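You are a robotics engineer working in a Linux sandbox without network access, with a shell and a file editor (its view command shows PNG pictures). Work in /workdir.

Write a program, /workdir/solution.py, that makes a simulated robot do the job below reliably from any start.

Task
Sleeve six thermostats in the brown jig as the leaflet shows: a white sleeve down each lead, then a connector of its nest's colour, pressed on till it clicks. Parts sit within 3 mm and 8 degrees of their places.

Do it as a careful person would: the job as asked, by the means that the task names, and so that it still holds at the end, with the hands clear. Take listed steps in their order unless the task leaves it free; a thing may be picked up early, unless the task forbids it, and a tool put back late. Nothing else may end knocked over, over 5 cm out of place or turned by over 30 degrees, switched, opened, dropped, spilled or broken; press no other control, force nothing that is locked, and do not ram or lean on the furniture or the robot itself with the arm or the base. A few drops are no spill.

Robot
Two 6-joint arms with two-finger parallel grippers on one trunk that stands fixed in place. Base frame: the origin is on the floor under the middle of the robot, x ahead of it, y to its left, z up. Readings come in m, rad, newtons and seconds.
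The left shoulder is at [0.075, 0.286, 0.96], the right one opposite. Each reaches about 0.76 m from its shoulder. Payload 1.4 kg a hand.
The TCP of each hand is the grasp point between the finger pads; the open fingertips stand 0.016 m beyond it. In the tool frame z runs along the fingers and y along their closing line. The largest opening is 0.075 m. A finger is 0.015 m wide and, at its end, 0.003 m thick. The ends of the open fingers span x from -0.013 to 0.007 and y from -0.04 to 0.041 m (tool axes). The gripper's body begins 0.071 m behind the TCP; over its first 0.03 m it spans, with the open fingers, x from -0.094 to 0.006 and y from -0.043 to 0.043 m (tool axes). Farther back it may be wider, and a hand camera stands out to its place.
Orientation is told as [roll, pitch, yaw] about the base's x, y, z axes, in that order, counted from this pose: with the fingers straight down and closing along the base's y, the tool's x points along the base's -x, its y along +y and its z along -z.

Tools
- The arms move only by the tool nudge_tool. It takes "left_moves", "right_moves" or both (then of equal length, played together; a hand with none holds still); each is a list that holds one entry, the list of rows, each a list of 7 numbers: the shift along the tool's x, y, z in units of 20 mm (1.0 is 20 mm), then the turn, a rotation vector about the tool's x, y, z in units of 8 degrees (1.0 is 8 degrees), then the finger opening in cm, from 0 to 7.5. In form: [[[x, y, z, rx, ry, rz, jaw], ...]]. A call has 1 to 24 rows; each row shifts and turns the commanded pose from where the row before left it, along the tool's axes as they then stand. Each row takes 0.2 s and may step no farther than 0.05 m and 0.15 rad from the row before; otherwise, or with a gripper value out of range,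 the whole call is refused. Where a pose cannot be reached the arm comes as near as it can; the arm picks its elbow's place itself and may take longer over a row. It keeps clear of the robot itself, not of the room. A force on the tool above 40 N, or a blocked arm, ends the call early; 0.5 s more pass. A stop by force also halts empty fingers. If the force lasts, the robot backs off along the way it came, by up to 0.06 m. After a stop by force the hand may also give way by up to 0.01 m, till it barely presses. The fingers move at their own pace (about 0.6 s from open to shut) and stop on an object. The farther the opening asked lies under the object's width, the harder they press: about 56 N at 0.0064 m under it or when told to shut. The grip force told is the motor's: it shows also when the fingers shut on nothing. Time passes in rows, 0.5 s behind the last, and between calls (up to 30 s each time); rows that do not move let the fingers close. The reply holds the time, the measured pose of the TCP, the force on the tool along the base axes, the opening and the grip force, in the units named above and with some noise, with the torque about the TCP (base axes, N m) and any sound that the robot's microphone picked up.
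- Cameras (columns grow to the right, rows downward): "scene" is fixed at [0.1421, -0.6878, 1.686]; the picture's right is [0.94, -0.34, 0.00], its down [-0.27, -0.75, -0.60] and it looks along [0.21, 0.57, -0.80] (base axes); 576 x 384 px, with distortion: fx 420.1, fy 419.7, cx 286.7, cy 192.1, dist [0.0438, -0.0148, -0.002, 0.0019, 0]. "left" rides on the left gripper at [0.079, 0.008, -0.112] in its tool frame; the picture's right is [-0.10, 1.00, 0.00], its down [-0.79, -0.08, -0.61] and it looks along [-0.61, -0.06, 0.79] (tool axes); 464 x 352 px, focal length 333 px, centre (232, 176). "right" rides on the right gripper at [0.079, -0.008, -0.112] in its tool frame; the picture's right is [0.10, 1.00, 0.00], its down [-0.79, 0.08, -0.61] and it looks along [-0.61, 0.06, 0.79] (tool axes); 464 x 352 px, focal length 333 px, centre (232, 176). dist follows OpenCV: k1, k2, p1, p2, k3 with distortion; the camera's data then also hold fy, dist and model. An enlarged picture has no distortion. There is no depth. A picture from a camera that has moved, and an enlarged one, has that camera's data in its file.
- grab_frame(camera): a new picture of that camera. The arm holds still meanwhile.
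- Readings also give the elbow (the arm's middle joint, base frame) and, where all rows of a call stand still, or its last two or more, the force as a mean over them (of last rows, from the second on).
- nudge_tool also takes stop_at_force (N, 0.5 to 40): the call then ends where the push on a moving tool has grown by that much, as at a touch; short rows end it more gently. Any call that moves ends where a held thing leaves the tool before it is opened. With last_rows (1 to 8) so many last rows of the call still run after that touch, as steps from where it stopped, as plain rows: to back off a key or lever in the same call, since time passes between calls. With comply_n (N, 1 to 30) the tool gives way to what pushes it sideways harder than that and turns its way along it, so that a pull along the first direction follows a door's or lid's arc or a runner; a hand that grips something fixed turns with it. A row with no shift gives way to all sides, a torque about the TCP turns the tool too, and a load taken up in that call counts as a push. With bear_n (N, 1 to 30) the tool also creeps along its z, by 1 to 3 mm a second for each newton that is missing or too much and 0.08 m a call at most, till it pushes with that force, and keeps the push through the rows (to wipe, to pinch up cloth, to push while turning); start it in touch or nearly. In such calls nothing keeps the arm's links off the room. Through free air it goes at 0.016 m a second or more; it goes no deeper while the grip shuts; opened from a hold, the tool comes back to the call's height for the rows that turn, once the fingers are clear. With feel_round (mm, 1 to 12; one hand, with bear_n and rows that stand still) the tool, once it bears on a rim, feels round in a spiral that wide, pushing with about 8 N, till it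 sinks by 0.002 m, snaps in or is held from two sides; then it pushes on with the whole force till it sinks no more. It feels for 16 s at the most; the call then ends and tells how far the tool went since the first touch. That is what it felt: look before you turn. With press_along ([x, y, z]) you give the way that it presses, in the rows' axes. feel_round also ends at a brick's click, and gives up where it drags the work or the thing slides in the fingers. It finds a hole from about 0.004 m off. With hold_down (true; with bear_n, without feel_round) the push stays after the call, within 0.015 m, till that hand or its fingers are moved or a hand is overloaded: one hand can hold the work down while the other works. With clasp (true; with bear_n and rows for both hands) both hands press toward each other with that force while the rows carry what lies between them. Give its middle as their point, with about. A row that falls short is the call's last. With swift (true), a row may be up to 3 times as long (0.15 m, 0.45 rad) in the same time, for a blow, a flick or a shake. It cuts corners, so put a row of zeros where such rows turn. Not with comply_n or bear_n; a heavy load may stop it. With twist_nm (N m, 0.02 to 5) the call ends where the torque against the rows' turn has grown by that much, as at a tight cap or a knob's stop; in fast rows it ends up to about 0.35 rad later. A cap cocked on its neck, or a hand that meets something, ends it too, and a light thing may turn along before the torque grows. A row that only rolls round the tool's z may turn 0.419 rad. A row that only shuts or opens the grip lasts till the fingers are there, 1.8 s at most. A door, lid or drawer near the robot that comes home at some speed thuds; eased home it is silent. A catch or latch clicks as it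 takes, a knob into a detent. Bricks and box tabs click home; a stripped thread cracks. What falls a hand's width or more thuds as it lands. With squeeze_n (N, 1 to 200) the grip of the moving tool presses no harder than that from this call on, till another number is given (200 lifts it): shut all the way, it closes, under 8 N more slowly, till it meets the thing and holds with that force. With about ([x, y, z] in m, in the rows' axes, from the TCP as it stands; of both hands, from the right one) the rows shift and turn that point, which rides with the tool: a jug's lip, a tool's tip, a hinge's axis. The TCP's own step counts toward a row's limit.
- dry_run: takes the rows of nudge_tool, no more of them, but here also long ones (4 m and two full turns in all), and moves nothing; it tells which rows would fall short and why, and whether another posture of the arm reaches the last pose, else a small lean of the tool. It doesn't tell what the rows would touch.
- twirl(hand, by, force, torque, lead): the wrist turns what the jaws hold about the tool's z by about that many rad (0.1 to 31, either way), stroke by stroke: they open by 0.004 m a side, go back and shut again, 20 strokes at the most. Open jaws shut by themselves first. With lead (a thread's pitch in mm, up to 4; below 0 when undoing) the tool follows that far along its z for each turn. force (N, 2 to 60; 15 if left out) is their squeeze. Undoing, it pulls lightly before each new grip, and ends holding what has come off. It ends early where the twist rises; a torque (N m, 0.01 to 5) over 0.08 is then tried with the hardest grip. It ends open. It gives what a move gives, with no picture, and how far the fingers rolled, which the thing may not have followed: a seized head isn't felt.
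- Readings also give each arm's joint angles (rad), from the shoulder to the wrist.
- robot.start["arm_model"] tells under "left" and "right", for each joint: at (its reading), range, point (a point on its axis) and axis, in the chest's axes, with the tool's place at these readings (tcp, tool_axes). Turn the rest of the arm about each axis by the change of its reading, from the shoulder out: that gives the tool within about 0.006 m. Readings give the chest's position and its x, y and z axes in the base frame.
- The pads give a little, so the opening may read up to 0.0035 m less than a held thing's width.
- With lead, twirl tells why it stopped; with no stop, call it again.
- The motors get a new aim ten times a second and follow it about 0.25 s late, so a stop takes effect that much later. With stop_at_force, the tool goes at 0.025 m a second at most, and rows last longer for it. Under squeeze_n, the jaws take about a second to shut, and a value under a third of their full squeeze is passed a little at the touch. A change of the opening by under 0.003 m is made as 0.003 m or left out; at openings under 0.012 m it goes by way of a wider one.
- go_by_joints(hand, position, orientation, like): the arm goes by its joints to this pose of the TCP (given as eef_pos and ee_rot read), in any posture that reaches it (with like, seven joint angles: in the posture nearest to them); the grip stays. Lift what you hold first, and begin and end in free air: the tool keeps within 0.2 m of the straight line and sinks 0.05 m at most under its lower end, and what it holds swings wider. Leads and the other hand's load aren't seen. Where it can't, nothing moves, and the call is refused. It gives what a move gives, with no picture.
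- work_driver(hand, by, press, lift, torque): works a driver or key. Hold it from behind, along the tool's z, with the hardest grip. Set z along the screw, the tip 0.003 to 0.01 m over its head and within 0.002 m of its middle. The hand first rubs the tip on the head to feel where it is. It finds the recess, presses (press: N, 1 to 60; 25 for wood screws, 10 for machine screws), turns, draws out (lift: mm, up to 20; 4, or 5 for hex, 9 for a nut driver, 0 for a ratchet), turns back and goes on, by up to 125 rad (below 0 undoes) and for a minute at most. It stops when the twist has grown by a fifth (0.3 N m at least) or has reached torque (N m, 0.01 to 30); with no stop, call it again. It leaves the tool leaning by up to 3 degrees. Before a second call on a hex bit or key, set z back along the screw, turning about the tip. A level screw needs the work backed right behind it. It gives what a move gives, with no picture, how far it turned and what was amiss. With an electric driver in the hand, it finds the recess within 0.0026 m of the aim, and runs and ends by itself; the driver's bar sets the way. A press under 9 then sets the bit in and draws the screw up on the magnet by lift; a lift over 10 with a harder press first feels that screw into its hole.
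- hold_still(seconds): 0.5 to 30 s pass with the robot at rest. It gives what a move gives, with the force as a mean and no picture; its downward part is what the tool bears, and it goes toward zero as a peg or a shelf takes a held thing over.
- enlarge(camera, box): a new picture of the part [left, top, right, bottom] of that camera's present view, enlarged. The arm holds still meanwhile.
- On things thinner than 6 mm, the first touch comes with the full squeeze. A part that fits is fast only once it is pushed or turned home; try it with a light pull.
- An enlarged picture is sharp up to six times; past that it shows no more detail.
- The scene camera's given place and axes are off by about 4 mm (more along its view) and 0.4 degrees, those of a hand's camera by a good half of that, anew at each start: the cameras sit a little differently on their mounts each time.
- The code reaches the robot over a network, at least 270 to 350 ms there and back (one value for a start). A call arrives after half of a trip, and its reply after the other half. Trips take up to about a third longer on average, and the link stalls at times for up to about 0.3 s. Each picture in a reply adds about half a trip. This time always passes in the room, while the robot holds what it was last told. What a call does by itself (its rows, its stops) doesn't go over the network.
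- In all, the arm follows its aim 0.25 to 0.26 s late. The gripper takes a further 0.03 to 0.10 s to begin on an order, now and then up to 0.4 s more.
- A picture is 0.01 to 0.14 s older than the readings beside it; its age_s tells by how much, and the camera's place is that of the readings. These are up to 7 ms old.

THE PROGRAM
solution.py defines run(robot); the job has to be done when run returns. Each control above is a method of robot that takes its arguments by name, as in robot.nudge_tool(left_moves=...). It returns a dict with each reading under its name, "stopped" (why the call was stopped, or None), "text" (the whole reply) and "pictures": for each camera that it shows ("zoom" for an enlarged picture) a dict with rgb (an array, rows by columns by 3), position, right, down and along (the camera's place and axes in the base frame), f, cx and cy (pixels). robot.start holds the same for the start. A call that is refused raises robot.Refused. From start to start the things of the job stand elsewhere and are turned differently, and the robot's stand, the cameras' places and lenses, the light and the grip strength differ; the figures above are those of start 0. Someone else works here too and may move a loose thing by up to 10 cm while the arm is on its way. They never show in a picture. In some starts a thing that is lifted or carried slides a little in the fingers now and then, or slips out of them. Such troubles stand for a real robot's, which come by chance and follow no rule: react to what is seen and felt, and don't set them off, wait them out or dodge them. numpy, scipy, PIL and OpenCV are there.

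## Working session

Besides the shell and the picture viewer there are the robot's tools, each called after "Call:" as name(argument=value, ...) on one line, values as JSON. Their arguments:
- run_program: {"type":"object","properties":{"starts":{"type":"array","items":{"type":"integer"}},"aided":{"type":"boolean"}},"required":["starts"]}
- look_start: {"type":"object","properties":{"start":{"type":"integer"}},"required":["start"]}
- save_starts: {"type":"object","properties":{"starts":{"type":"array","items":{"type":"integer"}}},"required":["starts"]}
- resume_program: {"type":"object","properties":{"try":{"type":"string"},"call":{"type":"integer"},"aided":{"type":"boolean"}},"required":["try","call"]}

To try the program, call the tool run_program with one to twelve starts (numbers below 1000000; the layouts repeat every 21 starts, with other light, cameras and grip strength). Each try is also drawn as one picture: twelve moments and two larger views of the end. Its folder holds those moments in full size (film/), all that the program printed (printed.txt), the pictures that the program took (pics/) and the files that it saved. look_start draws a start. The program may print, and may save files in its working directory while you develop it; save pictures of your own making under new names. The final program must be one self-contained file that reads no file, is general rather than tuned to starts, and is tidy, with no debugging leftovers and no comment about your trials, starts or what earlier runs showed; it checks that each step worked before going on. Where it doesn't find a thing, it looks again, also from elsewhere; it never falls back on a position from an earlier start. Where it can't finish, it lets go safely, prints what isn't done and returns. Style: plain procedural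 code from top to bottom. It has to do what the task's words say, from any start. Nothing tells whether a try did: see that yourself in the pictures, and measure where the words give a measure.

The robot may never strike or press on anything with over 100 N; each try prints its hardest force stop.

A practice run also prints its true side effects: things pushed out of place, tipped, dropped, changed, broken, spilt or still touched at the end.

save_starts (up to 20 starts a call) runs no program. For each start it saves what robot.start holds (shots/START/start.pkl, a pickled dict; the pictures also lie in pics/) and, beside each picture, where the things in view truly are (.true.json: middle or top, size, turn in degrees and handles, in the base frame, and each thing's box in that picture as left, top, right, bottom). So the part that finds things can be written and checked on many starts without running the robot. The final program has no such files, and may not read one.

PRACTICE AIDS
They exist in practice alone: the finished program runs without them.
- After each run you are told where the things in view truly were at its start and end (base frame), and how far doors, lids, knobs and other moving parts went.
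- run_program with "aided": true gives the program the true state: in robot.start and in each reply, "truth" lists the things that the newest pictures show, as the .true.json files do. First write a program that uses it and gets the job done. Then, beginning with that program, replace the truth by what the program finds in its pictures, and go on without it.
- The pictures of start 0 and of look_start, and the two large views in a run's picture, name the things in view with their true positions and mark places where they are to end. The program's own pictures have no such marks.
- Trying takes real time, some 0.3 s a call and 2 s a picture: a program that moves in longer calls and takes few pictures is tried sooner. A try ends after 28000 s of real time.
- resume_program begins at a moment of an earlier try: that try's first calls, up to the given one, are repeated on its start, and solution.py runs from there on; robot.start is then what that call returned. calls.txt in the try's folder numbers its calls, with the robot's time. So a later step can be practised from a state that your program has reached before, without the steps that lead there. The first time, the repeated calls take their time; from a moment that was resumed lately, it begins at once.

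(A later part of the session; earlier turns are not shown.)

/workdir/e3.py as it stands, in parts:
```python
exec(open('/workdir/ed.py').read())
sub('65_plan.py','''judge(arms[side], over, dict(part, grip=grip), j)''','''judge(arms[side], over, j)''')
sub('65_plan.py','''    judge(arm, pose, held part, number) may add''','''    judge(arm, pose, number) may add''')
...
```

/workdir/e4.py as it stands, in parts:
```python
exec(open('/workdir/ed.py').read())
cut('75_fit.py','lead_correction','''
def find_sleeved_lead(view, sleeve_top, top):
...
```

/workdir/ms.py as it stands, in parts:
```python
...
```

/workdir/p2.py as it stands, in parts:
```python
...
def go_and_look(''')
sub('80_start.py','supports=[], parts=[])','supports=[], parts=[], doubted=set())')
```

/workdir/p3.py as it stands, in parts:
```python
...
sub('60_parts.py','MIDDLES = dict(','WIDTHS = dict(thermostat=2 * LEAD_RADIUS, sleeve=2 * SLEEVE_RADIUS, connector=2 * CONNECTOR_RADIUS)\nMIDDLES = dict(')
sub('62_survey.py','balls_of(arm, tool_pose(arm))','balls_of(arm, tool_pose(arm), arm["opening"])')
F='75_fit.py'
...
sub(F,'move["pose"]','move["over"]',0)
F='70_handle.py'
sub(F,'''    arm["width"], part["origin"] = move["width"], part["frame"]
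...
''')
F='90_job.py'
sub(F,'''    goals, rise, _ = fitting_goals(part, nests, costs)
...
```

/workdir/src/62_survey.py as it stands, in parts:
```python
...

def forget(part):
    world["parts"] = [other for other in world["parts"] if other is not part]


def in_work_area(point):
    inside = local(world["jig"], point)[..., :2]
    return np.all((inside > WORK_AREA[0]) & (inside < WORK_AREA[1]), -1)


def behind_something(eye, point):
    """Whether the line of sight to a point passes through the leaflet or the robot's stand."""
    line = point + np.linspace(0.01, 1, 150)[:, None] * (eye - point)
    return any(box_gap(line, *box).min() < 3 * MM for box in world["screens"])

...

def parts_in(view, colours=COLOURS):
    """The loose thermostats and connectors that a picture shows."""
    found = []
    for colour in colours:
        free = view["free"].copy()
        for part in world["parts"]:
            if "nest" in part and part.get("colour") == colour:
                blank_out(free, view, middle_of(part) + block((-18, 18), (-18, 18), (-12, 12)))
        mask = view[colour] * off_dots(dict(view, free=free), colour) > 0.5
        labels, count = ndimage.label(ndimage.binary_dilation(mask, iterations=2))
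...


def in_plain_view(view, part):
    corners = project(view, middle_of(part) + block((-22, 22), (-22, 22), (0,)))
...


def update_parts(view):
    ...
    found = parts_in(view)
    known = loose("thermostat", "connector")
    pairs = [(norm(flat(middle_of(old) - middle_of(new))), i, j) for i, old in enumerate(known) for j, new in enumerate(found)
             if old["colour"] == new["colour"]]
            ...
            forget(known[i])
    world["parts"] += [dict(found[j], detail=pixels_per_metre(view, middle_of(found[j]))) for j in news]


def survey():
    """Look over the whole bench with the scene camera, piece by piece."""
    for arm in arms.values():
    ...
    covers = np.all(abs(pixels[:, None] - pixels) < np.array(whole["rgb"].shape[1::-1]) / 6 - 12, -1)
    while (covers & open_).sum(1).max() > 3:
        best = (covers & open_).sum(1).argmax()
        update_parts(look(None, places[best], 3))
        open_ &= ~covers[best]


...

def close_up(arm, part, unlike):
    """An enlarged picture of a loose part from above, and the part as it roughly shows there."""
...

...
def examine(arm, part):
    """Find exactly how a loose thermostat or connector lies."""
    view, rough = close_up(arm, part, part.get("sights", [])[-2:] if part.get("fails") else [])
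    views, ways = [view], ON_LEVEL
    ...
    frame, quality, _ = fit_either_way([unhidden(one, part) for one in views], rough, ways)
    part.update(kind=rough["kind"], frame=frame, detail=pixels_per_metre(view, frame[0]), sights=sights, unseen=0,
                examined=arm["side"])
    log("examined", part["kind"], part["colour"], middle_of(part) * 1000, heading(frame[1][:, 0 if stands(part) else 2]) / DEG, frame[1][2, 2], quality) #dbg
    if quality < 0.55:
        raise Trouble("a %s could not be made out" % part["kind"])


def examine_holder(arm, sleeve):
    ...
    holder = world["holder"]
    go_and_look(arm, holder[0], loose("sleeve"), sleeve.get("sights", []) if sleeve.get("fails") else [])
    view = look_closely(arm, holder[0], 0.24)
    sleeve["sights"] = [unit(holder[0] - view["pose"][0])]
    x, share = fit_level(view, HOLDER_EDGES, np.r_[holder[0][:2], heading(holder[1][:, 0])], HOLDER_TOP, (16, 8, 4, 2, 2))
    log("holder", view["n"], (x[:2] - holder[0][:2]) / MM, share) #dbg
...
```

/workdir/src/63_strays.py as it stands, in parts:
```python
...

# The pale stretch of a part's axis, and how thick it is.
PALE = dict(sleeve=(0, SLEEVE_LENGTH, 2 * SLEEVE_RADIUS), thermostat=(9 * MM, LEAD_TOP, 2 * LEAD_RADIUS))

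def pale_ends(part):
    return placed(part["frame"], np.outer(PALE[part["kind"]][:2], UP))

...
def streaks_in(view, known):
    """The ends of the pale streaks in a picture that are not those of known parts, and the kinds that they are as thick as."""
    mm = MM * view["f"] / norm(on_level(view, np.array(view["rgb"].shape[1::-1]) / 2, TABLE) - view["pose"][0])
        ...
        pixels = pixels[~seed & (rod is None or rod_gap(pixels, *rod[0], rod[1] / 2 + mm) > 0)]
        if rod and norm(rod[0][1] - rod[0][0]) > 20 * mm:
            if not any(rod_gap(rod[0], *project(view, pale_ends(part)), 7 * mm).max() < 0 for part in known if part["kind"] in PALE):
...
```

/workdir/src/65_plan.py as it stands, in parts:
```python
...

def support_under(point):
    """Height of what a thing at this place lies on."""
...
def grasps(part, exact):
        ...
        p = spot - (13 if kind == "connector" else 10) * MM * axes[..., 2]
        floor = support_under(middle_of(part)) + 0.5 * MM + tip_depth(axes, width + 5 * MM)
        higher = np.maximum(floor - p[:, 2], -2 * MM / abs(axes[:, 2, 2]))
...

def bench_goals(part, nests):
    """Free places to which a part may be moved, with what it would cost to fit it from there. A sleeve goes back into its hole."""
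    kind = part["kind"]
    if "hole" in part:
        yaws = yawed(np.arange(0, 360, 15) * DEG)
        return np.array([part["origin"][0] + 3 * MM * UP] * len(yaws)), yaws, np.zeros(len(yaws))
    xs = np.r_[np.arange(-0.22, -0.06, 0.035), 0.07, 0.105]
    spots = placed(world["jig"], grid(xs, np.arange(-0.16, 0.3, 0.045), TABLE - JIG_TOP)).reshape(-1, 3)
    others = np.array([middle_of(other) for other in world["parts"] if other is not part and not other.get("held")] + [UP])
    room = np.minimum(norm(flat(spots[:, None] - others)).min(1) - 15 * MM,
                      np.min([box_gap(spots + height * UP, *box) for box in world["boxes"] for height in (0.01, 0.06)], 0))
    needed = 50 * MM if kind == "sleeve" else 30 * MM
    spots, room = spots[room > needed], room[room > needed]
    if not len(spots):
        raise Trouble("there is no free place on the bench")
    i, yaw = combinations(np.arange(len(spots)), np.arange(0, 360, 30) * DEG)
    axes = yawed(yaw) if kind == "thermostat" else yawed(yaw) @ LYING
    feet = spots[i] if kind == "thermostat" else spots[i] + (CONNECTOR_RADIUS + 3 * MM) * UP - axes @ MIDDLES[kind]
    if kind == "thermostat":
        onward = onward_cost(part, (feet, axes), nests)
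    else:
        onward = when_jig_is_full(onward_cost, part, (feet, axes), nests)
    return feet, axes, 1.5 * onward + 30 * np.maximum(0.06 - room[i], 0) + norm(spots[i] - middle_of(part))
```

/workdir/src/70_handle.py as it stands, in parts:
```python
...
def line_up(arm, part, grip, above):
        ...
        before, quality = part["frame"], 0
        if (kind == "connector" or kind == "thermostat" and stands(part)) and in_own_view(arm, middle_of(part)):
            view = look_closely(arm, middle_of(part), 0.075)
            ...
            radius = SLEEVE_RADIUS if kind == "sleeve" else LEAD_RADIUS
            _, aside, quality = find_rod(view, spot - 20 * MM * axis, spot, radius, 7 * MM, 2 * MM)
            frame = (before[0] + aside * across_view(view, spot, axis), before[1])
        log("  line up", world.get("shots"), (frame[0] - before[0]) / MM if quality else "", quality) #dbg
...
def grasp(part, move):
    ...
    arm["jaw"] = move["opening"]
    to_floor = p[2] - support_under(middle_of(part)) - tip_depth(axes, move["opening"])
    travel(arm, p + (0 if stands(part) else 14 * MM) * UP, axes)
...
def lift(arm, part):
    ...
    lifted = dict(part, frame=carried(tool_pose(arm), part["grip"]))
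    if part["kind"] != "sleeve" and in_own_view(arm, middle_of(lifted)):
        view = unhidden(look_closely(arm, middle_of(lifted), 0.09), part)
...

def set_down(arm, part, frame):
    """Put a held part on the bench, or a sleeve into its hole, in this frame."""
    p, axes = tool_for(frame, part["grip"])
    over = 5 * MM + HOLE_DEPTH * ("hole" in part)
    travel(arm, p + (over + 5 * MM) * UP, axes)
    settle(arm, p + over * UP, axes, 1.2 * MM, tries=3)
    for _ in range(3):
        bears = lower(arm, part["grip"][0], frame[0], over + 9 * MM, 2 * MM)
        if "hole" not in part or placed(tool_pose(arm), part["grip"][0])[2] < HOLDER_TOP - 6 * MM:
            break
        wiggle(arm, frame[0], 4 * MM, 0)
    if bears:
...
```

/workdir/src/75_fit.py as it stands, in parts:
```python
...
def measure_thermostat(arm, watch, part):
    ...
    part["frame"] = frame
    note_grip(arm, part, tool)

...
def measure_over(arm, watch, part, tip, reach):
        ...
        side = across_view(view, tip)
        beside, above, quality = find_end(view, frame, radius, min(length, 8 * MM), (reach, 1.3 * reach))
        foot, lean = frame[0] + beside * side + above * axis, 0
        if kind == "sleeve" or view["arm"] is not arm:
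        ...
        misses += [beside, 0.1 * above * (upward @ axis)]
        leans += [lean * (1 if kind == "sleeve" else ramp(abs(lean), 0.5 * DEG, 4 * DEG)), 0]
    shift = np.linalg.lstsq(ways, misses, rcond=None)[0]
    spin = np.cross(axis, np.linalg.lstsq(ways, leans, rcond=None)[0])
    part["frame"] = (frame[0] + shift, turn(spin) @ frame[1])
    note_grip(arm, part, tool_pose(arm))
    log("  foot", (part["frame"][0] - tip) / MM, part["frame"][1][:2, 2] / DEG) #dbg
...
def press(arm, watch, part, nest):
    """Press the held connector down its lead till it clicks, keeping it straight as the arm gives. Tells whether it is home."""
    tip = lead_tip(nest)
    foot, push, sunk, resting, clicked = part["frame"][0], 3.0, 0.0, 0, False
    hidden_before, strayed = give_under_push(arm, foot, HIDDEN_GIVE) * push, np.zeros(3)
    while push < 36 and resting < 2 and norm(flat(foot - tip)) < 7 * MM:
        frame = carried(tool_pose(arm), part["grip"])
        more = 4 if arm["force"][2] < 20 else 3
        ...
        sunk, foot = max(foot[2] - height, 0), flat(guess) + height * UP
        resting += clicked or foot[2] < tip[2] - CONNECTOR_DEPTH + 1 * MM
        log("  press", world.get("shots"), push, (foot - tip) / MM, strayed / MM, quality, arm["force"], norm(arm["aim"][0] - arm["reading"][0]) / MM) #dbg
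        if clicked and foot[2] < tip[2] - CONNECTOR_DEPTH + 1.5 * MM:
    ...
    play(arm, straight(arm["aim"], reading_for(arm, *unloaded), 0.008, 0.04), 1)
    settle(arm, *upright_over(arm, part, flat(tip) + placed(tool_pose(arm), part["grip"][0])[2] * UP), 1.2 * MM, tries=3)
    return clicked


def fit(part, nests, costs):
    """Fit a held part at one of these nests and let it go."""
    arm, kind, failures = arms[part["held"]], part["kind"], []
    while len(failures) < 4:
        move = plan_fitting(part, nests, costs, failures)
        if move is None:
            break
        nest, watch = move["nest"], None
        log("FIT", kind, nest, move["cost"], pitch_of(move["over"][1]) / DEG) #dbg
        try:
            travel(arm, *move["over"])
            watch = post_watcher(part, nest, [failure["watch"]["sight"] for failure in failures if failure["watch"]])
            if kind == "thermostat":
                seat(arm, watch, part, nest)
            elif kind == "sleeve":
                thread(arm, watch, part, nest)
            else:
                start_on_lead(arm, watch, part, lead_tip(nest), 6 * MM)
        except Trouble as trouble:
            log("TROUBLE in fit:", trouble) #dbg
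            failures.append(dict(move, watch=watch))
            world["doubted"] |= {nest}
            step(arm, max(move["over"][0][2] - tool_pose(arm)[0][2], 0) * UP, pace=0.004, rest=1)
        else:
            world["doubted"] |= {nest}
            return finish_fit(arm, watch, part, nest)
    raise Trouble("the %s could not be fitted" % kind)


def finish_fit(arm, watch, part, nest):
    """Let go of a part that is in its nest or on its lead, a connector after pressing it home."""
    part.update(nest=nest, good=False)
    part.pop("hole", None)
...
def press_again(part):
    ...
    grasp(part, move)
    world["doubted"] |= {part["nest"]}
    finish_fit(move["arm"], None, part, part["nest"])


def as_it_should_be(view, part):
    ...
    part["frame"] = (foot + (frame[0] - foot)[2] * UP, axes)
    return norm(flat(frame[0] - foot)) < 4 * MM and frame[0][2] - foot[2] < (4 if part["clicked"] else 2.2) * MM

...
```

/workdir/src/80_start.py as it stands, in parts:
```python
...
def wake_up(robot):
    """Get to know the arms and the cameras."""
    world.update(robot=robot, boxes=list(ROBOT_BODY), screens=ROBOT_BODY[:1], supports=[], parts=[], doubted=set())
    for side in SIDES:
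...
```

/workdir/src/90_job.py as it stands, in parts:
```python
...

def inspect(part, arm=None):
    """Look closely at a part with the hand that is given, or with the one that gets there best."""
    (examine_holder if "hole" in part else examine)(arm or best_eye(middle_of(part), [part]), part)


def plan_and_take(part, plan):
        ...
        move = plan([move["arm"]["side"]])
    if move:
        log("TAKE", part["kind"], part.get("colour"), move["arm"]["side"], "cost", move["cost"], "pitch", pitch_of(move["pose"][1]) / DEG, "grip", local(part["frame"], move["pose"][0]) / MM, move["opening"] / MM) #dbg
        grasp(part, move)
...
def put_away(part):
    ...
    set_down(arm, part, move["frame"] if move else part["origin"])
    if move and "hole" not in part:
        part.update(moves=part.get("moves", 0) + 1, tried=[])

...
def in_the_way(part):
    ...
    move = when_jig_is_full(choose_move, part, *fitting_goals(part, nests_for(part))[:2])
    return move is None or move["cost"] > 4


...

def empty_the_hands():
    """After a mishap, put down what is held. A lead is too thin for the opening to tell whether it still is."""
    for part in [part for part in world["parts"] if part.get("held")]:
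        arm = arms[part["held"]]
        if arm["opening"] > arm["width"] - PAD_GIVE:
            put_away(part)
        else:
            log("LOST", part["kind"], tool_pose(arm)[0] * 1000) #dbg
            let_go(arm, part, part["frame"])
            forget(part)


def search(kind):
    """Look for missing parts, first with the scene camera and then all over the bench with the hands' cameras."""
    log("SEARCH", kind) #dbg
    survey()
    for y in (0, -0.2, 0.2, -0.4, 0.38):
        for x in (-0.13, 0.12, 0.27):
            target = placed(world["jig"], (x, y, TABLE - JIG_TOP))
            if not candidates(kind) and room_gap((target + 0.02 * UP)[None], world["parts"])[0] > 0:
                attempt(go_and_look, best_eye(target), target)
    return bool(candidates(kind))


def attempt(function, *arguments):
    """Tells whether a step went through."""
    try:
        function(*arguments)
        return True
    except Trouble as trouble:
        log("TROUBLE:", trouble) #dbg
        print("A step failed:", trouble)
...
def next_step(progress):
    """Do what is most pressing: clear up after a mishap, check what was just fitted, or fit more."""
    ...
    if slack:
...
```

```bash
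cd /workdir && for r in 0 5 7 10; do grep -A2 "LYING" runs/034_start$r/log.txt | grep -v "^--" | sed -e "s/.*'name': '\([^']*\)'.*'centre': \(\[[^]]*\]\).*'tilt': \([0-9.]*\).*/\1 \2 \3/" -e 's/^ *[0-9.]* *views//' | tr '\n' ' ' | sed -e 's/ \(white\|therm\|sleeve\)/\n\1/g' | cut -c1-120 | sed "s/^/$r: /"; echo; done; grep -m1 LYING runs/034_start0/log.txt
```

```text
0: stiff-lead
0: thermostat [0.49, -0.162, 0.763] 90  61 62  63 64 short
0: sleeve [0.275, 0.122, 0.742] 90  65 66  67 68 stiff-lead
0: thermostat [0.38, 0.053, 0.748] 92  397.4 gone
0: thermostat yellow [131.88  79.26 747.  ]  69 70 short
0: sleeve [0.419, -0.043, 0.742] 90  73 74  75 76 short
0: sleeve [0.267, 0.08, 0.742] 90  77 78  79 80 stiff-lead
0: thermostat [0.318, -0.257, 0.749] 90  81 82  83 84 short
0: sleeve [0.432, -0.008, 0.751] 105  466.6 gone connector red [479.18 -50.53 758.5 ]  85 86 short
0: sleeve [0.267, 0.081, 0.742] 90  89 90  91 92 short
0: sleeve [0.268, 0.08, 0.742] 90  93 94  95 96 

5: stiff-lead
5: thermostat [0.413, -0.087, 0.749] 90  353.2 gone
5: thermostat yellow [ 419.49 -124.9   747.  ]  65 66 short
5: sleeve [0.384, -0.237, 0.749] 101  69 70  372.7 gone connector yellow [ 394.15 -244.85  750.  ] stiff-lead
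5: thermostat [0.384, 0.129, 0.749] 90  73 74  75 76 short
5: sleeve [0.406, -0.167, 0.742] 90  389.0 gone
5: thermostat yellow [ 419.24 -120.56  747.  ]  77 78 stiff-lead
5: thermostat [0.385, -0.247, 0.749] 99  81 82  406.4 gone connector yellow [ 394.09 -245.03  750.  ] short
5: sleeve [0.409, -0.093, 0.742] 90  85 86  87 88 

7: stiff-lead
7: thermostat [0.307, -0.167, 0.749] 90  67 68  69 70 short
7: sleeve [0.361, -0.386, 0.742] 90  368.5 gone
7: thermostat yellow [ 231.31 -399.57  747.  ]  71 72 short
7: sleeve [0.442, -0.163, 0.742] 90  75 76  388.1 gone
7: thermostat yellow [517.72   7.24 747.  ] stiff-lead
7: thermostat [0.501, -0.325, 0.755] 90  79 80  398.0 gone connector yellow [ 457.66 -313.56  750.  ] short
7: sleeve [0.317, -0.563, 0.754] 110  83 84  85 86 short
7: sleeve [0.442, -0.164, 0.742] 90  87 88  89 90 

10: short
10: sleeve [0.442, -0.055, 0.753] 72  63 64  65 66 stiff-lead
10: thermostat [0.275, 0.056, 0.749] 90  382.4 gone connector red [416.83 -37.56 744.5 ]  67 68 short
10: sleeve [0.55, -0.202, 0.763] 90  71 72  73 74 stiff-lead
10: thermostat [0.365, -0.02, 0.749] 90  75 76  77 78 short
10: sleeve [0.411, -0.175, 0.742] 90  79 80  81 82 short
10: sleeve [0.44, 0.026, 0.752] 72  83 84  85 86 stiff-lead
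10: thermostat [0.44, 0.075, 0.76] 91  446.9 gone connector yellow [484.24  70.59 758.5 ]  87 88 short
10: sleeve [0.412, -0.175, 0.742] 90  91 92  93 94 

 357.4 LYING {'name': 'stiff-lead thermostat', 'centre': [0.49, -0.162, 0.763], 'size': [0.03, 0.018, 0.094], 'yaw': -13.0, 'tilt': 90, 'foot_top_z': [0.754, 0.772]}
```

```bash
cd /workdir && python3 ms.py 5 0.5 034_0:62 64 70 82 84 034_5:66 74 76 82 034_7:68 70 80 034_10:68 76 78 88 034_0:86 034_7:84 034_10:64 72
```

```text
(no output)
```

View /workdir/pics/a.png

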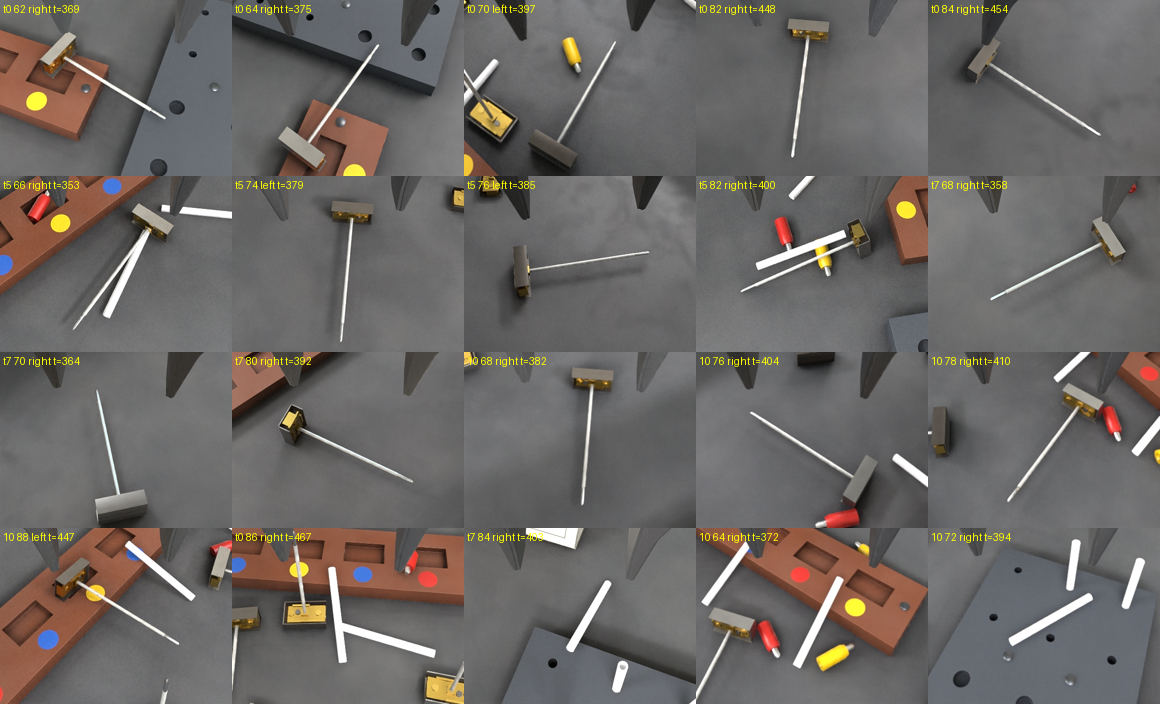

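```bash
cd /workdir && cat > e5.py <<'EOF'
exec(open('/workdir/ed.py').read())
# ---- fit / press
sub('75_fit.py','''        beside, above, quality = find_end(view, frame, radius, min(length, 8 * MM), (reach, 1.3 * reach))
''','''        beside, above, quality = find_end(view, frame, radius, min(length, 8 * MM), (reach, (2 if kind == "sleeve" else 1.3) * reach))
''')
sub('75_fit.py','''        leans += [lean * (1 if kind == "sleeve" else ramp(abs(lean), 0.5 * DEG, 4 * DEG)), 0]
''','''        leans += [lean if kind == "sleeve" else np.clip(lean * ramp(abs(lean), 0.5 * DEG, 4 * DEG), -6 * DEG, 6 * DEG), 0]
''')
sub('75_fit.py','''    foot, push, sunk, resting, clicked = part["frame"][0], 3.0, 0.0, 0, False
''','''    foot, push, sunk, resting, clicked, on_the_tip = part["frame"][0], 3.0, 0.0, 0, False, False
    part["nest"] = nest
''')
sub('75_fit.py','''    while push < 36 and resting < 2 and norm(flat(foot - tip)) < 7 * MM:
''','''    while push < 36 and resting < 2 and norm(flat(foot - tip)) < 5 * MM and not (on_the_tip and push > 10):
''')
sub('75_fit.py''','''        resting += clicked or foot[2] < tip[2] - CONNECTOR_DEPTH + 1 * MM
''','''        on_the_tip = not clicked and quality > 0.45 and foot[2] > tip[2] - 3.2 * MM and push < 12
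        resting += clicked or foot[2] < tip[2] - CONNECTOR_DEPTH + 1 * MM
''')
sub('75_fit.py','''1.2 * MM, tries=3)
    return clicked
''','''1.2 * MM, tries=3)
    if on_the_tip:
        del part["nest"]
        raise Trouble("the connector stands on the lead's tip")
    part["clicked"] = clicked
''')
sub('75_fit.py',''', keeping it straight as the arm gives. Tells whether it is home."""''',''', keeping it straight as the arm gives."""''')
cut('75_fit.py','fit','''
def fit(part, nests, costs):
    """Fit a held part at one of these nests and let it go."""
    arm, kind, grip, failures = arms[part["held"]], part["kind"], part["grip"], []
    while len(failures) < (8 if kind == "sleeve" else 4):
        move = plan_fitting(part, nests, costs, failures)
        if move is None:
            break
        nest, watch = move["nest"], None
        log("FIT", kind, nest, move["cost"], pitch_of(move["over"][1]) / DEG) #dbg
        try:
            travel(arm, *move["over"])
            world["doubted"].add(nest)
            watch = post_watcher(part, nest, [failure["watch"]["sight"] for failure in failures if failure["watch"]])
            if kind == "thermostat":
                seat(arm, watch, part, nest)
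            elif kind == "sleeve":
                thread(arm, watch, part, nest)
            else:
                start_on_lead(arm, watch, part, lead_tip(nest), 6 * MM)
                press(arm, watch, part, nest)
        except Trouble as trouble:
            log("TROUBLE in fit:", trouble) #dbg
            if "nest" in part or arm["load"] is None:
                raise
            failures.append(dict(move, watch=watch))
            step(arm, max(move["over"][0][2] - tool_pose(arm)[0][2], 0) * UP, pace=0.004, rest=1)
            note_grip(arm, part, grip)
        else:
            return leave_fitted(part, nest)
    raise Trouble("the %s could not be fitted" % kind)
''')
cut('75_fit.py','finish_fit','''
def leave_fitted(part, nest):
    """Let go of a part that is in its nest or on its lead, and have it checked."""
    part.update(nest=nest, good=False)
    part.pop("hole", None)
    world["doubted"].add(nest)
    let_go(arms[part["held"]], part, fitted_frame(part["kind"], nest))
''')
sub('75_fit.py','''    world["doubted"] |= {part["nest"]}
    finish_fit(move["arm"], None, part, part["nest"])
''','''    press(move["arm"], None, part, part["nest"])
    leave_fitted(part, part["nest"])
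''')
sub('75_fit.py','''(4 if part["clicked"] else 2.2)''','''(4 if part.get("clicked") else 2.2)''')
cut('70_handle.py','note_grip','''
def note_grip(arm, part, grip):
    part["held"], part["grip"] = arm["side"], grip
    arm["load"] = np.array([(*point, radius) for a, b, radius in rods_of(dict(part, frame=grip))
                            for point in np.linspace(a, b, int(norm(b - a) / (4 * MM)) + 2)])
''')
sub('70_handle.py','note_grip(arm, part, tool)','note_grip(arm, part, grip_of(tool, part))')
sub('70_handle.py','note_grip(arm, part, tool_pose(arm))','note_grip(arm, part, grip_of(tool_pose(arm), part))')
sub('75_fit.py','note_grip(arm, part, tool)','note_grip(arm, part, grip_of(tool, part))')
sub('75_fit.py','note_grip(arm, part, tool_pose(arm))','note_grip(arm, part, grip_of(tool_pose(arm), part))')

# ---- handling of rods
sub('70_handle.py','''        if (kind == "connector" or kind == "thermostat" and stands(part)) and in_own_view(arm, middle_of(part)):''',
'''        if shows_colour(part) and in_own_view(arm, middle_of(part)):''')
sub('70_handle.py','''            _, aside, quality = find_rod(view, spot - 20 * MM * axis, spot, radius, 7 * MM, 2 * MM)
''','''            toward_camera = axis if not stands(part) and grip[1][0, 2] > 0 else -axis
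            _, aside, quality = find_rod(view, spot + 20 * MM * toward_camera, spot, radius, 7 * MM, 2 * MM)
''')
sub('70_handle.py','''            frame = (before[0] + aside * across_view(view, spot, axis), before[1])''','''            frame = (before[0] + aside * across_view(view, spot, -toward_camera), before[1])''')
sub('70_handle.py','''    to_floor = p[2] - support_under(middle_of(part)) - tip_depth(axes, move["opening"])''','''    to_floor = p[2] - support_under(p + 13 * MM * axes[:, 2]) - tip_depth(axes, move["opening"])''')
sub('70_handle.py','''    if part["kind"] != "sleeve" and in_own_view(arm, middle_of(lifted)):''','''    if shows_colour(part) and in_own_view(arm, middle_of(lifted)):''')
cut('70_handle.py','set_down','''
def set_down(arm, part, frame):
    """Put a held part on the bench in this frame."""
    p, axes = tool_for(frame, part["grip"])
    travel(arm, p + 12 * MM * UP, axes)
    settle(arm, p + 6 * MM * UP, axes, 1.2 * MM, tries=3)
    if lower(arm, part["grip"][0], frame[0], 15 * MM, 2 * MM):
        ease_off(arm)
    part.pop("hole", None)
    let_go(arm, part, frame)
''')
cut('65_plan.py','support_under','''
def shows_colour(part):
    """Whether a part is known by its colour; the others are known by a pale streak."""
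    return part["kind"] == "connector" or part["kind"] == "thermostat" and stands(part)


def support_under(points):
    """Height of what things at these places lie on."""
    height = TABLE
    for frame, low, high in world["supports"]:
        inside = local(frame, points)[..., :2]
        height = np.where(np.all((inside > low[:2]) & (inside < high[:2]), -1), frame[0][2], height)
    return height
''')
sub('65_plan.py','''floor = support_under(middle_of(part)) + 0.5 * MM''','''floor = support_under(spot) + 0.5 * MM''')
sub('65_plan.py','''        if kind == "thermostat":
            cost[(beside_fingers < 15 * DEG) | (elevation < 24 * DEG)] = np.inf
''','''        if kind == "thermostat":
            cost[(beside_fingers < 15 * DEG) | (elevation < 24 * DEG) | (not stands(part))] = np.inf
''')
cut('65_plan.py','bench_goals','''
def bench_goals(part, nests):
    """Free places to which a part may be moved, with what it would cost to fit it from there."""
    kind = part["kind"]
    xs = np.r_[np.arange(-0.22, -0.06, 0.035), 0.07, 0.105]
    spots = placed(world["jig"], grid(xs, np.arange(-0.16, 0.3, 0.045), TABLE - JIG_TOP)).reshape(-1, 3)
    others = np.array([middle_of(other) for other in world["parts"] if other is not part and not other.get("held")] + [UP])
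    room = np.minimum(norm(flat(spots[:, None] - others)).min(1) - 15 * MM,
                      np.min([box_gap(spots + height * UP, *box) for box in world["boxes"] for height in (0.01, 0.06)], 0))
    needed = 50 * MM if kind == "sleeve" else 30 * MM
    spots, room = spots[room > needed], room[room > needed]
    if not len(spots):
        raise Trouble("there is no free place on the bench")
    i, yaw = combinations(np.arange(len(spots)), np.arange(0, 360, 30) * DEG)
    feet, axes = spots[i], yawed(yaw)
    if kind == "connector" or kind == "sleeve" and not stands(dict(frame=part["origin"] if part.get("held") else part["frame"])):
        axes = axes @ LYING
        feet = feet + (WIDTHS[kind] / 2 + 3 * MM) * UP - axes @ MIDDLES[kind]
    if kind == "connector":
        onward = when_jig_is_full(onward_cost, part, (feet, axes), nests)
    else:
        onward = onward_cost(part, (feet, axes), nests)
    return feet, axes, 1.5 * onward + 30 * np.maximum(0.06 - room[i], 0) + norm(spots[i] - middle_of(part))
''')

# ---- survey
cut('62_survey.py','forget','''
def forget(part):
    world["parts"] = [other for other in world["parts"] if other is not part]
    world["forgotten"].append(part)


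def take_in(part):
    """Add a part to the known ones. If it was known at this place before, what went wrong with it then is kept."""
    for old in world["forgotten"]:
        if old["kind"] == part["kind"] and norm(middle_of(old) - middle_of(part)) < 15 * MM and stands(old) == stands(part):
            part.update({key: old[key] for key in ("fails", "hitches", "tried", "sights") if key in old})
    world["parts"].append(part)
''')
sub('80_start.py','parts=[], doubted=set())','parts=[], forgotten=[], doubted=set())')
sub('62_survey.py','''def parts_in(view, colours=COLOURS):
''','''def off_settled_parts(view, colour):
    """Weights that leave out the parts of this colour that are fitted, and the brass of fallen thermostats."""
    free = view["free"].copy()
    for part in world["parts"]:
        if part.get("colour") == colour and not part.get("held") and ("nest" in part or not shows_colour(part)):
            half = (7, 7, 15) if part["kind"] == "connector" else (18, 18, 12)
            blank_out(free, view, placed(part["frame"], MIDDLES[part["kind"]] + block(*((-x, x) for x in half))))
    return free


def parts_in(view, colours=COLOURS):
''')
sub('62_survey.py','''        free = view["free"].copy()
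        for part in world["parts"]:
            if "nest" in part and part.get("colour") == colour:
                blank_out(free, view, middle_of(part) + block((-18, 18), (-18, 18), (-12, 12)))
        mask =''','''        free = off_settled_parts(view, colour)
        mask =''')
cut('62_survey.py','in_plain_view','''
def behind_an_arm(view, point):
    balls = np.vstack([balls_of(arm, tool_pose(arm), arm["opening"]) for arm in arms.values() if arm is not view["arm"]])
    return blocked(view["pose"][0], point, balls + [0, 0, 0, 0.02]).any()


def in_plain_view(view, part):
    middle = middle_of(part)
    wide, near = (project(view, middle + grid([-size, 0, size], [-size, 0, size])) for size in (22 * MM, 8 * MM))
    free = off_dots(dict(view, free=off_settled_parts(view, part["colour"])), part["colour"])
    return (in_picture(view, wide).all() and sample(view["free"], wide).min() > 0.5 and sample(free, near).min() > 0.5
            and not hidden(view["pose"][0], middle, [part]).any() and not behind_an_arm(view, middle))
''')
sub('62_survey.py','''    known = loose("thermostat", "connector")
''','''    known = [part for part in loose(*KINDS) if shows_colour(part)]
''')
sub('62_survey.py','''    world["parts"] += [dict(found[j], detail=pixels_per_metre(view, middle_of(found[j]))) for j in news]
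''','''    for j in news:
        take_in(dict(found[j], detail=pixels_per_metre(view, middle_of(found[j]))))
''')
sub('62_survey.py','''    """Look over the whole bench with the scene camera, piece by piece."""''','''    """Look over the whole bench with the scene camera, piece by piece. Returns the pictures."""''')
sub('62_survey.py','''    while (covers & open_).sum(1).max() > 3:
        best = (covers & open_).sum(1).argmax()
        update_parts(look(None, places[best], 3))
        open_ &= ~covers[best]
''','''    views = []
    while (covers & open_).sum(1).max() > 3:
        best = (covers & open_).sum(1).argmax()
        views.append(look(None, places[best], 3))
        update_parts(views[-1])
        open_ &= ~covers[best]
    return views
''')
cut('62_survey.py','close_up','''
def doubt_part(part, complaint):
    """Give up on a look at a part; the second time in a row, give up on its being there."""
    part["unseen"] = part.get("unseen", 0) + 1
    if part["unseen"] > 1:
        forget(part)
    raise Trouble("a %s %s" % (part["kind"], complaint))


def sights_to_avoid(part):
    return part.get("sights", [])[-2:] if part.get("fails", 0) + part.get("hitches", 0) > 1 else []


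def note_sight(part, view):
    part["sights"] = part.get("sights", []) + [unit(middle_of(part) - view["pose"][0])]


def close_up(arm, part, unlike):
    """An enlarged picture of a loose part from above, and the part as it roughly shows there."""
    note_sight(part, go_and_look(arm, middle_of(part), [part], unlike))
    if not any(part is other for other in world["parts"]):
        raise Trouble("a %s is no longer where it was" % part["kind"])
    view = look_closely(arm, middle_of(part), 0.1)
    found = [other for other in parts_in(view, [part["colour"]]) if norm(middle_of(other) - middle_of(part)) < 25 * MM]
    if not found:
        doubt_part(part, "does not show where it should")
    return view, min(found, key=lambda other: norm(middle_of(other) - middle_of(part)))
''')
sub('62_survey.py','''close_up(arm, part, part.get("sights", [])[-2:] if part.get("fails") else [])''','''close_up(arm, part, sights_to_avoid(part))''')
sub('62_survey.py','''    part.update(kind=rough["kind"], frame=frame, detail=pixels_per_metre(view, frame[0]), sights=sights, unseen=0,
                examined=arm["side"])
''','''    part.update(kind=rough["kind"], frame=frame, detail=pixels_per_metre(view, frame[0]))
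''')
sub('62_survey.py','''        raise Trouble("a %s could not be made out" % part["kind"])
''','''        doubt_part(part, "could not be made out")
    part.update(unseen=0, examined=arm["side"])
''')
sub('62_survey.py','''sleeve.get("sights", []) if sleeve.get("fails") else [])''','''sights_to_avoid(sleeve))''')
sub('62_survey.py','''    sleeve["sights"] = [unit(holder[0] - view["pose"][0])]
''','''    note_sight(sleeve, view)
''')

# ---- strays
t=open('/workdir/src/63_strays.py').read()
t=t[:t.index("        if rod and norm(rod[0][1]")]+'''        if rod and norm(rod[0][1] - rod[0][0]) > 20 * mm and not any(is_streak_of(view, rod[0], part) for part in known):
            found.append((rod[0], rod[1] / mm * MM))
    return found


def is_streak_of(view, ends, part):
    if part["kind"] not in PALE or part.get("held"):
        return False
    return rod_gap(ends, *project(view, pale_ends(part)), 7 * MM * pixels_per_metre(view, middle_of(part))).max() < 0


def rod_between(kind, lower, upper):
    """A sleeve or a thermostat that has its upper end here and points away from the lower one."""
    axis = UP if unit(upper - lower)[2] > 0.96 else unit(upper - lower)
    across = unit(np.cross((1e-3, 0, 1), axis))
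    frame = (upper - PALE[kind][1] * axis, np.stack([across, np.cross(axis, across), axis], 1))
    return dict(kind=kind, frame=frame, colour="yellow" if kind == "thermostat" else None, detail=0)


def strays_in(view):
    """What else may be a sleeve or a thermostat in a picture: its ends there, and where they are if it lies flat."""
    found = []
    for pixels, _ in streaks_in(view, world["parts"]):
        ends = np.array([resting_place(view, pixel, 5 * MM) for pixel in pixels])
        if (30 * MM < norm(ends[1] - ends[0]) < 0.2 and in_work_area(ends).all() and local(world["jig"], ends)[:, 1].min() < NEIGHBOUR
                and not behind_something(view["pose"][0], ends.mean(0)) and not behind_an_arm(view, ends.mean(0))):
            found.append(dict(view=view, pixels=pixels, ends=ends))
    return found


def streaks_near(view, ends, part):
    """The streaks of a picture that come near to a line, each with how far it is from that on the whole."""
    line, scale = project(view, np.linspace(*ends, 30)), pixels_per_metre(view, ends.mean(0))
    streaks = streaks_in(view, [other for other in world["parts"] if other is not part])
    gaps = [rod_gap(line, *pixels, 0) / scale for pixels, _ in streaks]
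    return [(*streak, gap.mean()) for streak, gap in zip(streaks, gaps) if gap.min() < 20 * MM]


def meeting_points(views, streaks):
    """The two points that show as the ends of two streaks, and how far the pictures disagree on them."""
    planes = []
    for view, pixels in zip(views, streaks):
        sights = rays(view, pixels)
        normal = unit(np.cross(*sights))
        planes.append([(normal, 0.3 * np.cross(normal, sight)) for sight in sights])
    planes = np.concatenate(planes, 1)
    places = dot(planes, np.repeat([view["pose"][0] for view in views], 2, 0))
    points = np.array([np.linalg.lstsq(rows, values, rcond=None)[0] for rows, values in zip(planes, places)])
    return points, norm(dot(planes, points[:, None]) - places).sum() / 0.3


def case_shows(view, end, outward):
    """How much there is of brass and of edges where a thermostat's case would be if this were the foot of its lead."""
    side = across_view(view, end, outward)
    spots = end + np.linspace(-4, 16, 41)[:, None, None] * MM * outward + np.array([-8, -6, -4, 4, 6, 8])[:, None] * MM * side
    pixels = project(view, spots)
    strip = np.log(sample(cv2.GaussianBlur(view["rgb"], (0, 0), 1), pixels) + 15)
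    change = norm(strip[3:] - strip[:-3])
    edges = np.sort((change / (change + 0.15)).mean(1))[-12:].mean()
    brass = ramp(sample(-view["cold"], pixels), 0.25, 0.5) * (sample(view["grey"], pixels) < 170)
    return edges + brass.mean()


def rod_in_two_views(views, options):
    """The sleeve or thermostat that best explains one of the streaks of each of two pictures; None if none does."""
    best = (0.05, None, None)
    for first, thick, gap in options[0]:
        for second, thick_too, gap_too in options[1]:
            kind = "sleeve" if thick + thick_too > 7.4 * MM else "thermostat"
            for way in (1, -1):
                ends, miss = meeting_points(views, (first, second[::way]))
                short = PALE[kind][1] - PALE[kind][0] - norm(ends[1] - ends[0])
                doubt = miss + max(0.7 * short, -short) + 0.3 * (gap + gap_too)
                log("    rod", kind, ends.ravel() * 1000, np.array([miss, short, gap, gap_too, thick, thick_too, doubt]) * 1000) #dbg
                if ends[:, 2].min() > TABLE - 6 * MM and (ends[:, 2] - support_under(ends)).min() < 22 * MM and doubt < best[0]:
                    best = (doubt, kind, ends[np.argsort(ends[:, 2])])
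    _, kind, ends = best
    if kind is None:
        return None
    axis, floor = unit(ends[1] - ends[0]), support_under(ends)
    if axis[2] > 0.7:
        return rod_between(kind, *ends)
    if kind == "thermostat":
        cases = [sum(case_shows(view, end, way * axis) for view in views) for end, way in zip(ends, (-1, 1))]
        log("    cases", np.array(cases)) #dbg
        return rod_between(kind, *ends[::1 if cases[0] > cases[1] else -1])
    if floor[0] == floor[1] and np.all(ends[:, 2] < floor + SLEEVE_RADIUS + 4.5 * MM):
        ends = on_level(views[1], project(views[1], ends), floor[0] + SLEEVE_RADIUS)
    ends = ends[np.argsort(ends[:, 0])]
    return rod_between(kind, ends[0], ends.mean(0) + SLEEVE_LENGTH / 2 * unit(ends[1] - ends[0]))


def find_rod_near(arm, ends, part=None, unlike=()):
    """Look from two sides at a pale streak that is about here. Returns the part that it is, or None."""
    views, options = [], []
    for _ in range(2):
        go_and_look(arm, ends.mean(0), [part], unlike)
        views.append(look_closely(arm, ends.mean(0), 0.2))
        options.append(streaks_near(views[-1], ends, part))
        log("  streaks", views[-1]["n"], len(options[-1])) #dbg
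        if not options[-1]:
            return None
        sights = rays(views[-1], min(options[-1], key=lambda streak: streak[2])[0])
        middle, along = unit(sights.sum(0)), unit(sights[1] - sights[0])
        unlike = list(unlike) + [unit(middle + slope * along) for slope in (-0.7, 0, 0.7)]
    return rod_in_two_views(views, options)


def examine_rod(arm, part):
    """Find exactly how a sleeve or a thermostat lies that has fallen. A sleeve is taken the other way round each time."""
    found = find_rod_near(arm, pale_ends(part), part, sights_to_avoid(part))
    note_sight(part, camera_of(arm))
    if found is None or found["kind"] != part["kind"]:
        doubt_part(part, "does not show where it should")
    part.update(frame=found["frame"], unseen=0, examined=arm["side"])
    if part["kind"] == "sleeve" and not stands(part) and int(part.get("fails", 0)) % 3 == 2:
        part["frame"] = reversed_frame(part)
    log("examined rod", part["kind"], pale_ends(part).ravel() * 1000) #dbg


def follow_streaks(views, kind, checked):
    """Look into the pale streaks of some pictures while a part of this kind is missing or a bit of brass may be a fallen one."""
    strays = sum((strays_in(view) for view in views), [])
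    for stray in sorted(strays, key=lambda one: abs(norm(one["ends"][1] - one["ends"][0]) - 75 * MM))[:8]:
        ends = stray["ends"]
        brass = [part for part in loose(*KINDS) if part.get("colour") == "yellow" and shows_colour(part)
                 and norm(flat(ends - middle_of(part))).min() < 20 * MM]
        new = (all(norm(ends.mean(0) - place) > 20 * MM for place in checked)
               and not any(is_streak_of(stray["view"], stray["pixels"], part) for part in world["parts"]))
        if new and (lacking(kind) or brass and kind == "thermostat"):
            checked.append(ends.mean(0))
            arm = best_eye(ends.mean(0))
            found = find_rod_near(arm, ends)
            log("STRAY", ends.ravel() * 1000, found and (found["kind"], (pale_ends(found).ravel() * 1000).round())) #dbg
            if found:
                for part in loose(*KINDS):
                    if found["kind"] == "thermostat" and part.get("colour") == "yellow" and norm(middle_of(part) - middle_of(found)) < 16 * MM:
                        forget(part)
                take_in(found)
'''
t=t.replace('''"""The ends of the pale streaks in a picture that are not those of known parts, and the kinds that they are as thick as."""''','''"""The ends and the thickness of the pale streaks in a picture that are not those of known parts."""''')
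t=t.replace('''# The pale stretch of a part's axis, and how thick it is.
PALE = dict(sleeve=(0, SLEEVE_LENGTH, 2 * SLEEVE_RADIUS), thermostat=(9 * MM, LEAD_TOP, 2 * LEAD_RADIUS))''','''# The pale stretch of a part's axis.
PALE = dict(sleeve=(0, SLEEVE_LENGTH), thermostat=(12 * MM, LEAD_TOP - 1 * MM))''').replace('PALE[part["kind"]][:2]','PALE[part["kind"]]')
open('/workdir/src/63_strays.py','w').write(t)

# ---- job
sub('90_job.py','''def inspect(part, arm=None):
    """Look closely at a part with the hand that is given, or with the one that gets there best."""
    (examine_holder if "hole" in part else examine)(arm or best_eye(middle_of(part), [part]), part)
''','''def lacking(kind):
    """Whether too few parts of this kind, or connectors of some colour, are known that may yet be fitted."""
    wanted = [world["colours"][nest] * (kind == "connector") for nest in range(6) if not in_nest(nest, kind)]
    known = [part["colour"] if kind == "connector" else "" for part in loose(kind) if part.get("fails", 0) < MOST_TRIES]
    return any(wanted.count(colour) > known.count(colour) for colour in wanted)


def inspect(part, arm=None):
    """Look closely at a part with the hand that is given, or with the one that gets there best."""
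    if part.get("fails", 0) > 2:
        part.pop("hole", None)
    how = examine_holder if "hole" in part else examine if shows_colour(part) else examine_rod
    how(arm or best_eye(middle_of(part), [part]), part)
''')
sub('90_job.py','''    if move and "hole" not in part:
        part.update(''','''    if move:
        part.update(''')
sub('90_job.py','''move["cost"] > 4
''','''move["cost"] > 2.5
''')
cut('90_job.py','empty_the_hands','''
def empty_the_hands():
    """After a mishap, put down what is held. What has slipped out right over its nest may have dropped into place."""
    for part in [part for part in world["parts"] if part.get("held")]:
        arm = arms[part["held"]]
        foot = carried(tool_pose(arm), part["grip"])[0]
        below = [nest for nest in open_nests(part["kind"], part.get("colour")) if norm(flat(lead_tip(nest) - foot)) < 8 * MM]
        if "nest" in part:
            leave_fitted(part, part["nest"])
        elif arm["load"] is not None:
            put_away(part)
        elif below:
            log("LOST over its nest", part["kind"], foot * 1000) #dbg
            leave_fitted(part, below[0])
        else:
            log("LOST", part["kind"], foot * 1000) #dbg
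            forget(part)
            let_go(arm, part, (flat(foot) + TABLE * UP, np.eye(3)))
''')
cut('90_job.py','search','''
def search(kind):
    """Look for missing parts, first with the scene camera and then all over the bench with the hands' cameras, beginning
    where the last one got lost. Tells whether they were found."""
    log("SEARCH", kind) #dbg
    last = ([world["jig"][0]] + [middle_of(part) for part in world["forgotten"] if part["kind"] == kind])[-1]
    places = placed(world["jig"], grid((-0.24, -0.12, 0, 0.12, 0.27), (-0.4, -0.2, 0, 0.2, 0.38), TABLE - JIG_TOP)).reshape(-1, 3)
    checked = []

    def look_over(views):
        if kind in PALE:
            follow_streaks(views, kind, checked)

    attempt(look_over, survey())
    for place in sorted([flat(last) + TABLE * UP, *places], key=lambda one: norm(one - last)):
        if lacking(kind) and room_gap((place + 0.03 * UP)[None], world["parts"])[0] > 0:
            attempt(lambda: look_over([go_and_look(best_eye(place), place, elevation=55 * DEG)]))
    return not lacking(kind)
''')
sub('90_job.py','''    kinds = [kind for kind in KINDS if open_nests(kind) and progress[kind] < 2]
''','''    missing = [kind for kind in KINDS if lacking(kind) and progress[kind] < 1]
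    kinds = [kind for kind in KINDS if open_nests(kind) and progress[kind] < 3]
''')
sub('90_job.py','''    if slack:
        press_again(slack[0])
    elif kinds:
        if not fit_next(kinds[0]):
            progress[kinds[0]] += 0.25 if search(kinds[0]) else 1
    elif not''','''    if slack:
        press_again(slack[0])
    elif missing or kinds:
        if missing or not fit_next(kinds[0]):
            kind = (missing or kinds)[0]
            progress[kind] += 1
            progress[kind] -= 0.8 * search(kind)
    elif not''')
sub('90_job.py','''    """Do what is most pressing: clear up after a mishap, check what was just fitted, or fit more."""''','''    """Do what is most pressing: clear up after a mishap, check what was just fitted, look for what is missing, or fit more.

    progress counts for each kind how often it was sought in vain.
    """''')
EOF
python3 e5.py && python3 build.py core && grep -n "finish_fit\|\"hole\"" src/*.py | cut -c1-170
```

```text
src/62_survey.py:294:        if "hole" in part:
src/62_survey.py:295:            part["frame"] = (placed(holder, part["hole"] - HOLE_DEPTH * UP), holder[1])
src/65_plan.py:311:        feet[:, 2] += 3 * MM if "hole" in part else 50 * MM
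src/70_handle.py:197:    part.pop("hole", None)
src/75_fit.py:281:    part.pop("hole", None)
src/90_job.py:34:        part.pop("hole", None)
src/90_job.py:35:    how = examine_holder if "hole" in part else examine if shows_colour(part) else examine_rod
src/90_job.py:114:    limit = np.inf if "hole" in part else 5 + 2 * part.get("moves", 0) + part["fails"] + costs[nests].min()
src/90_job.py:122:    elif part["kind"] == kind and "hole" not in part and move_aside(part):
```

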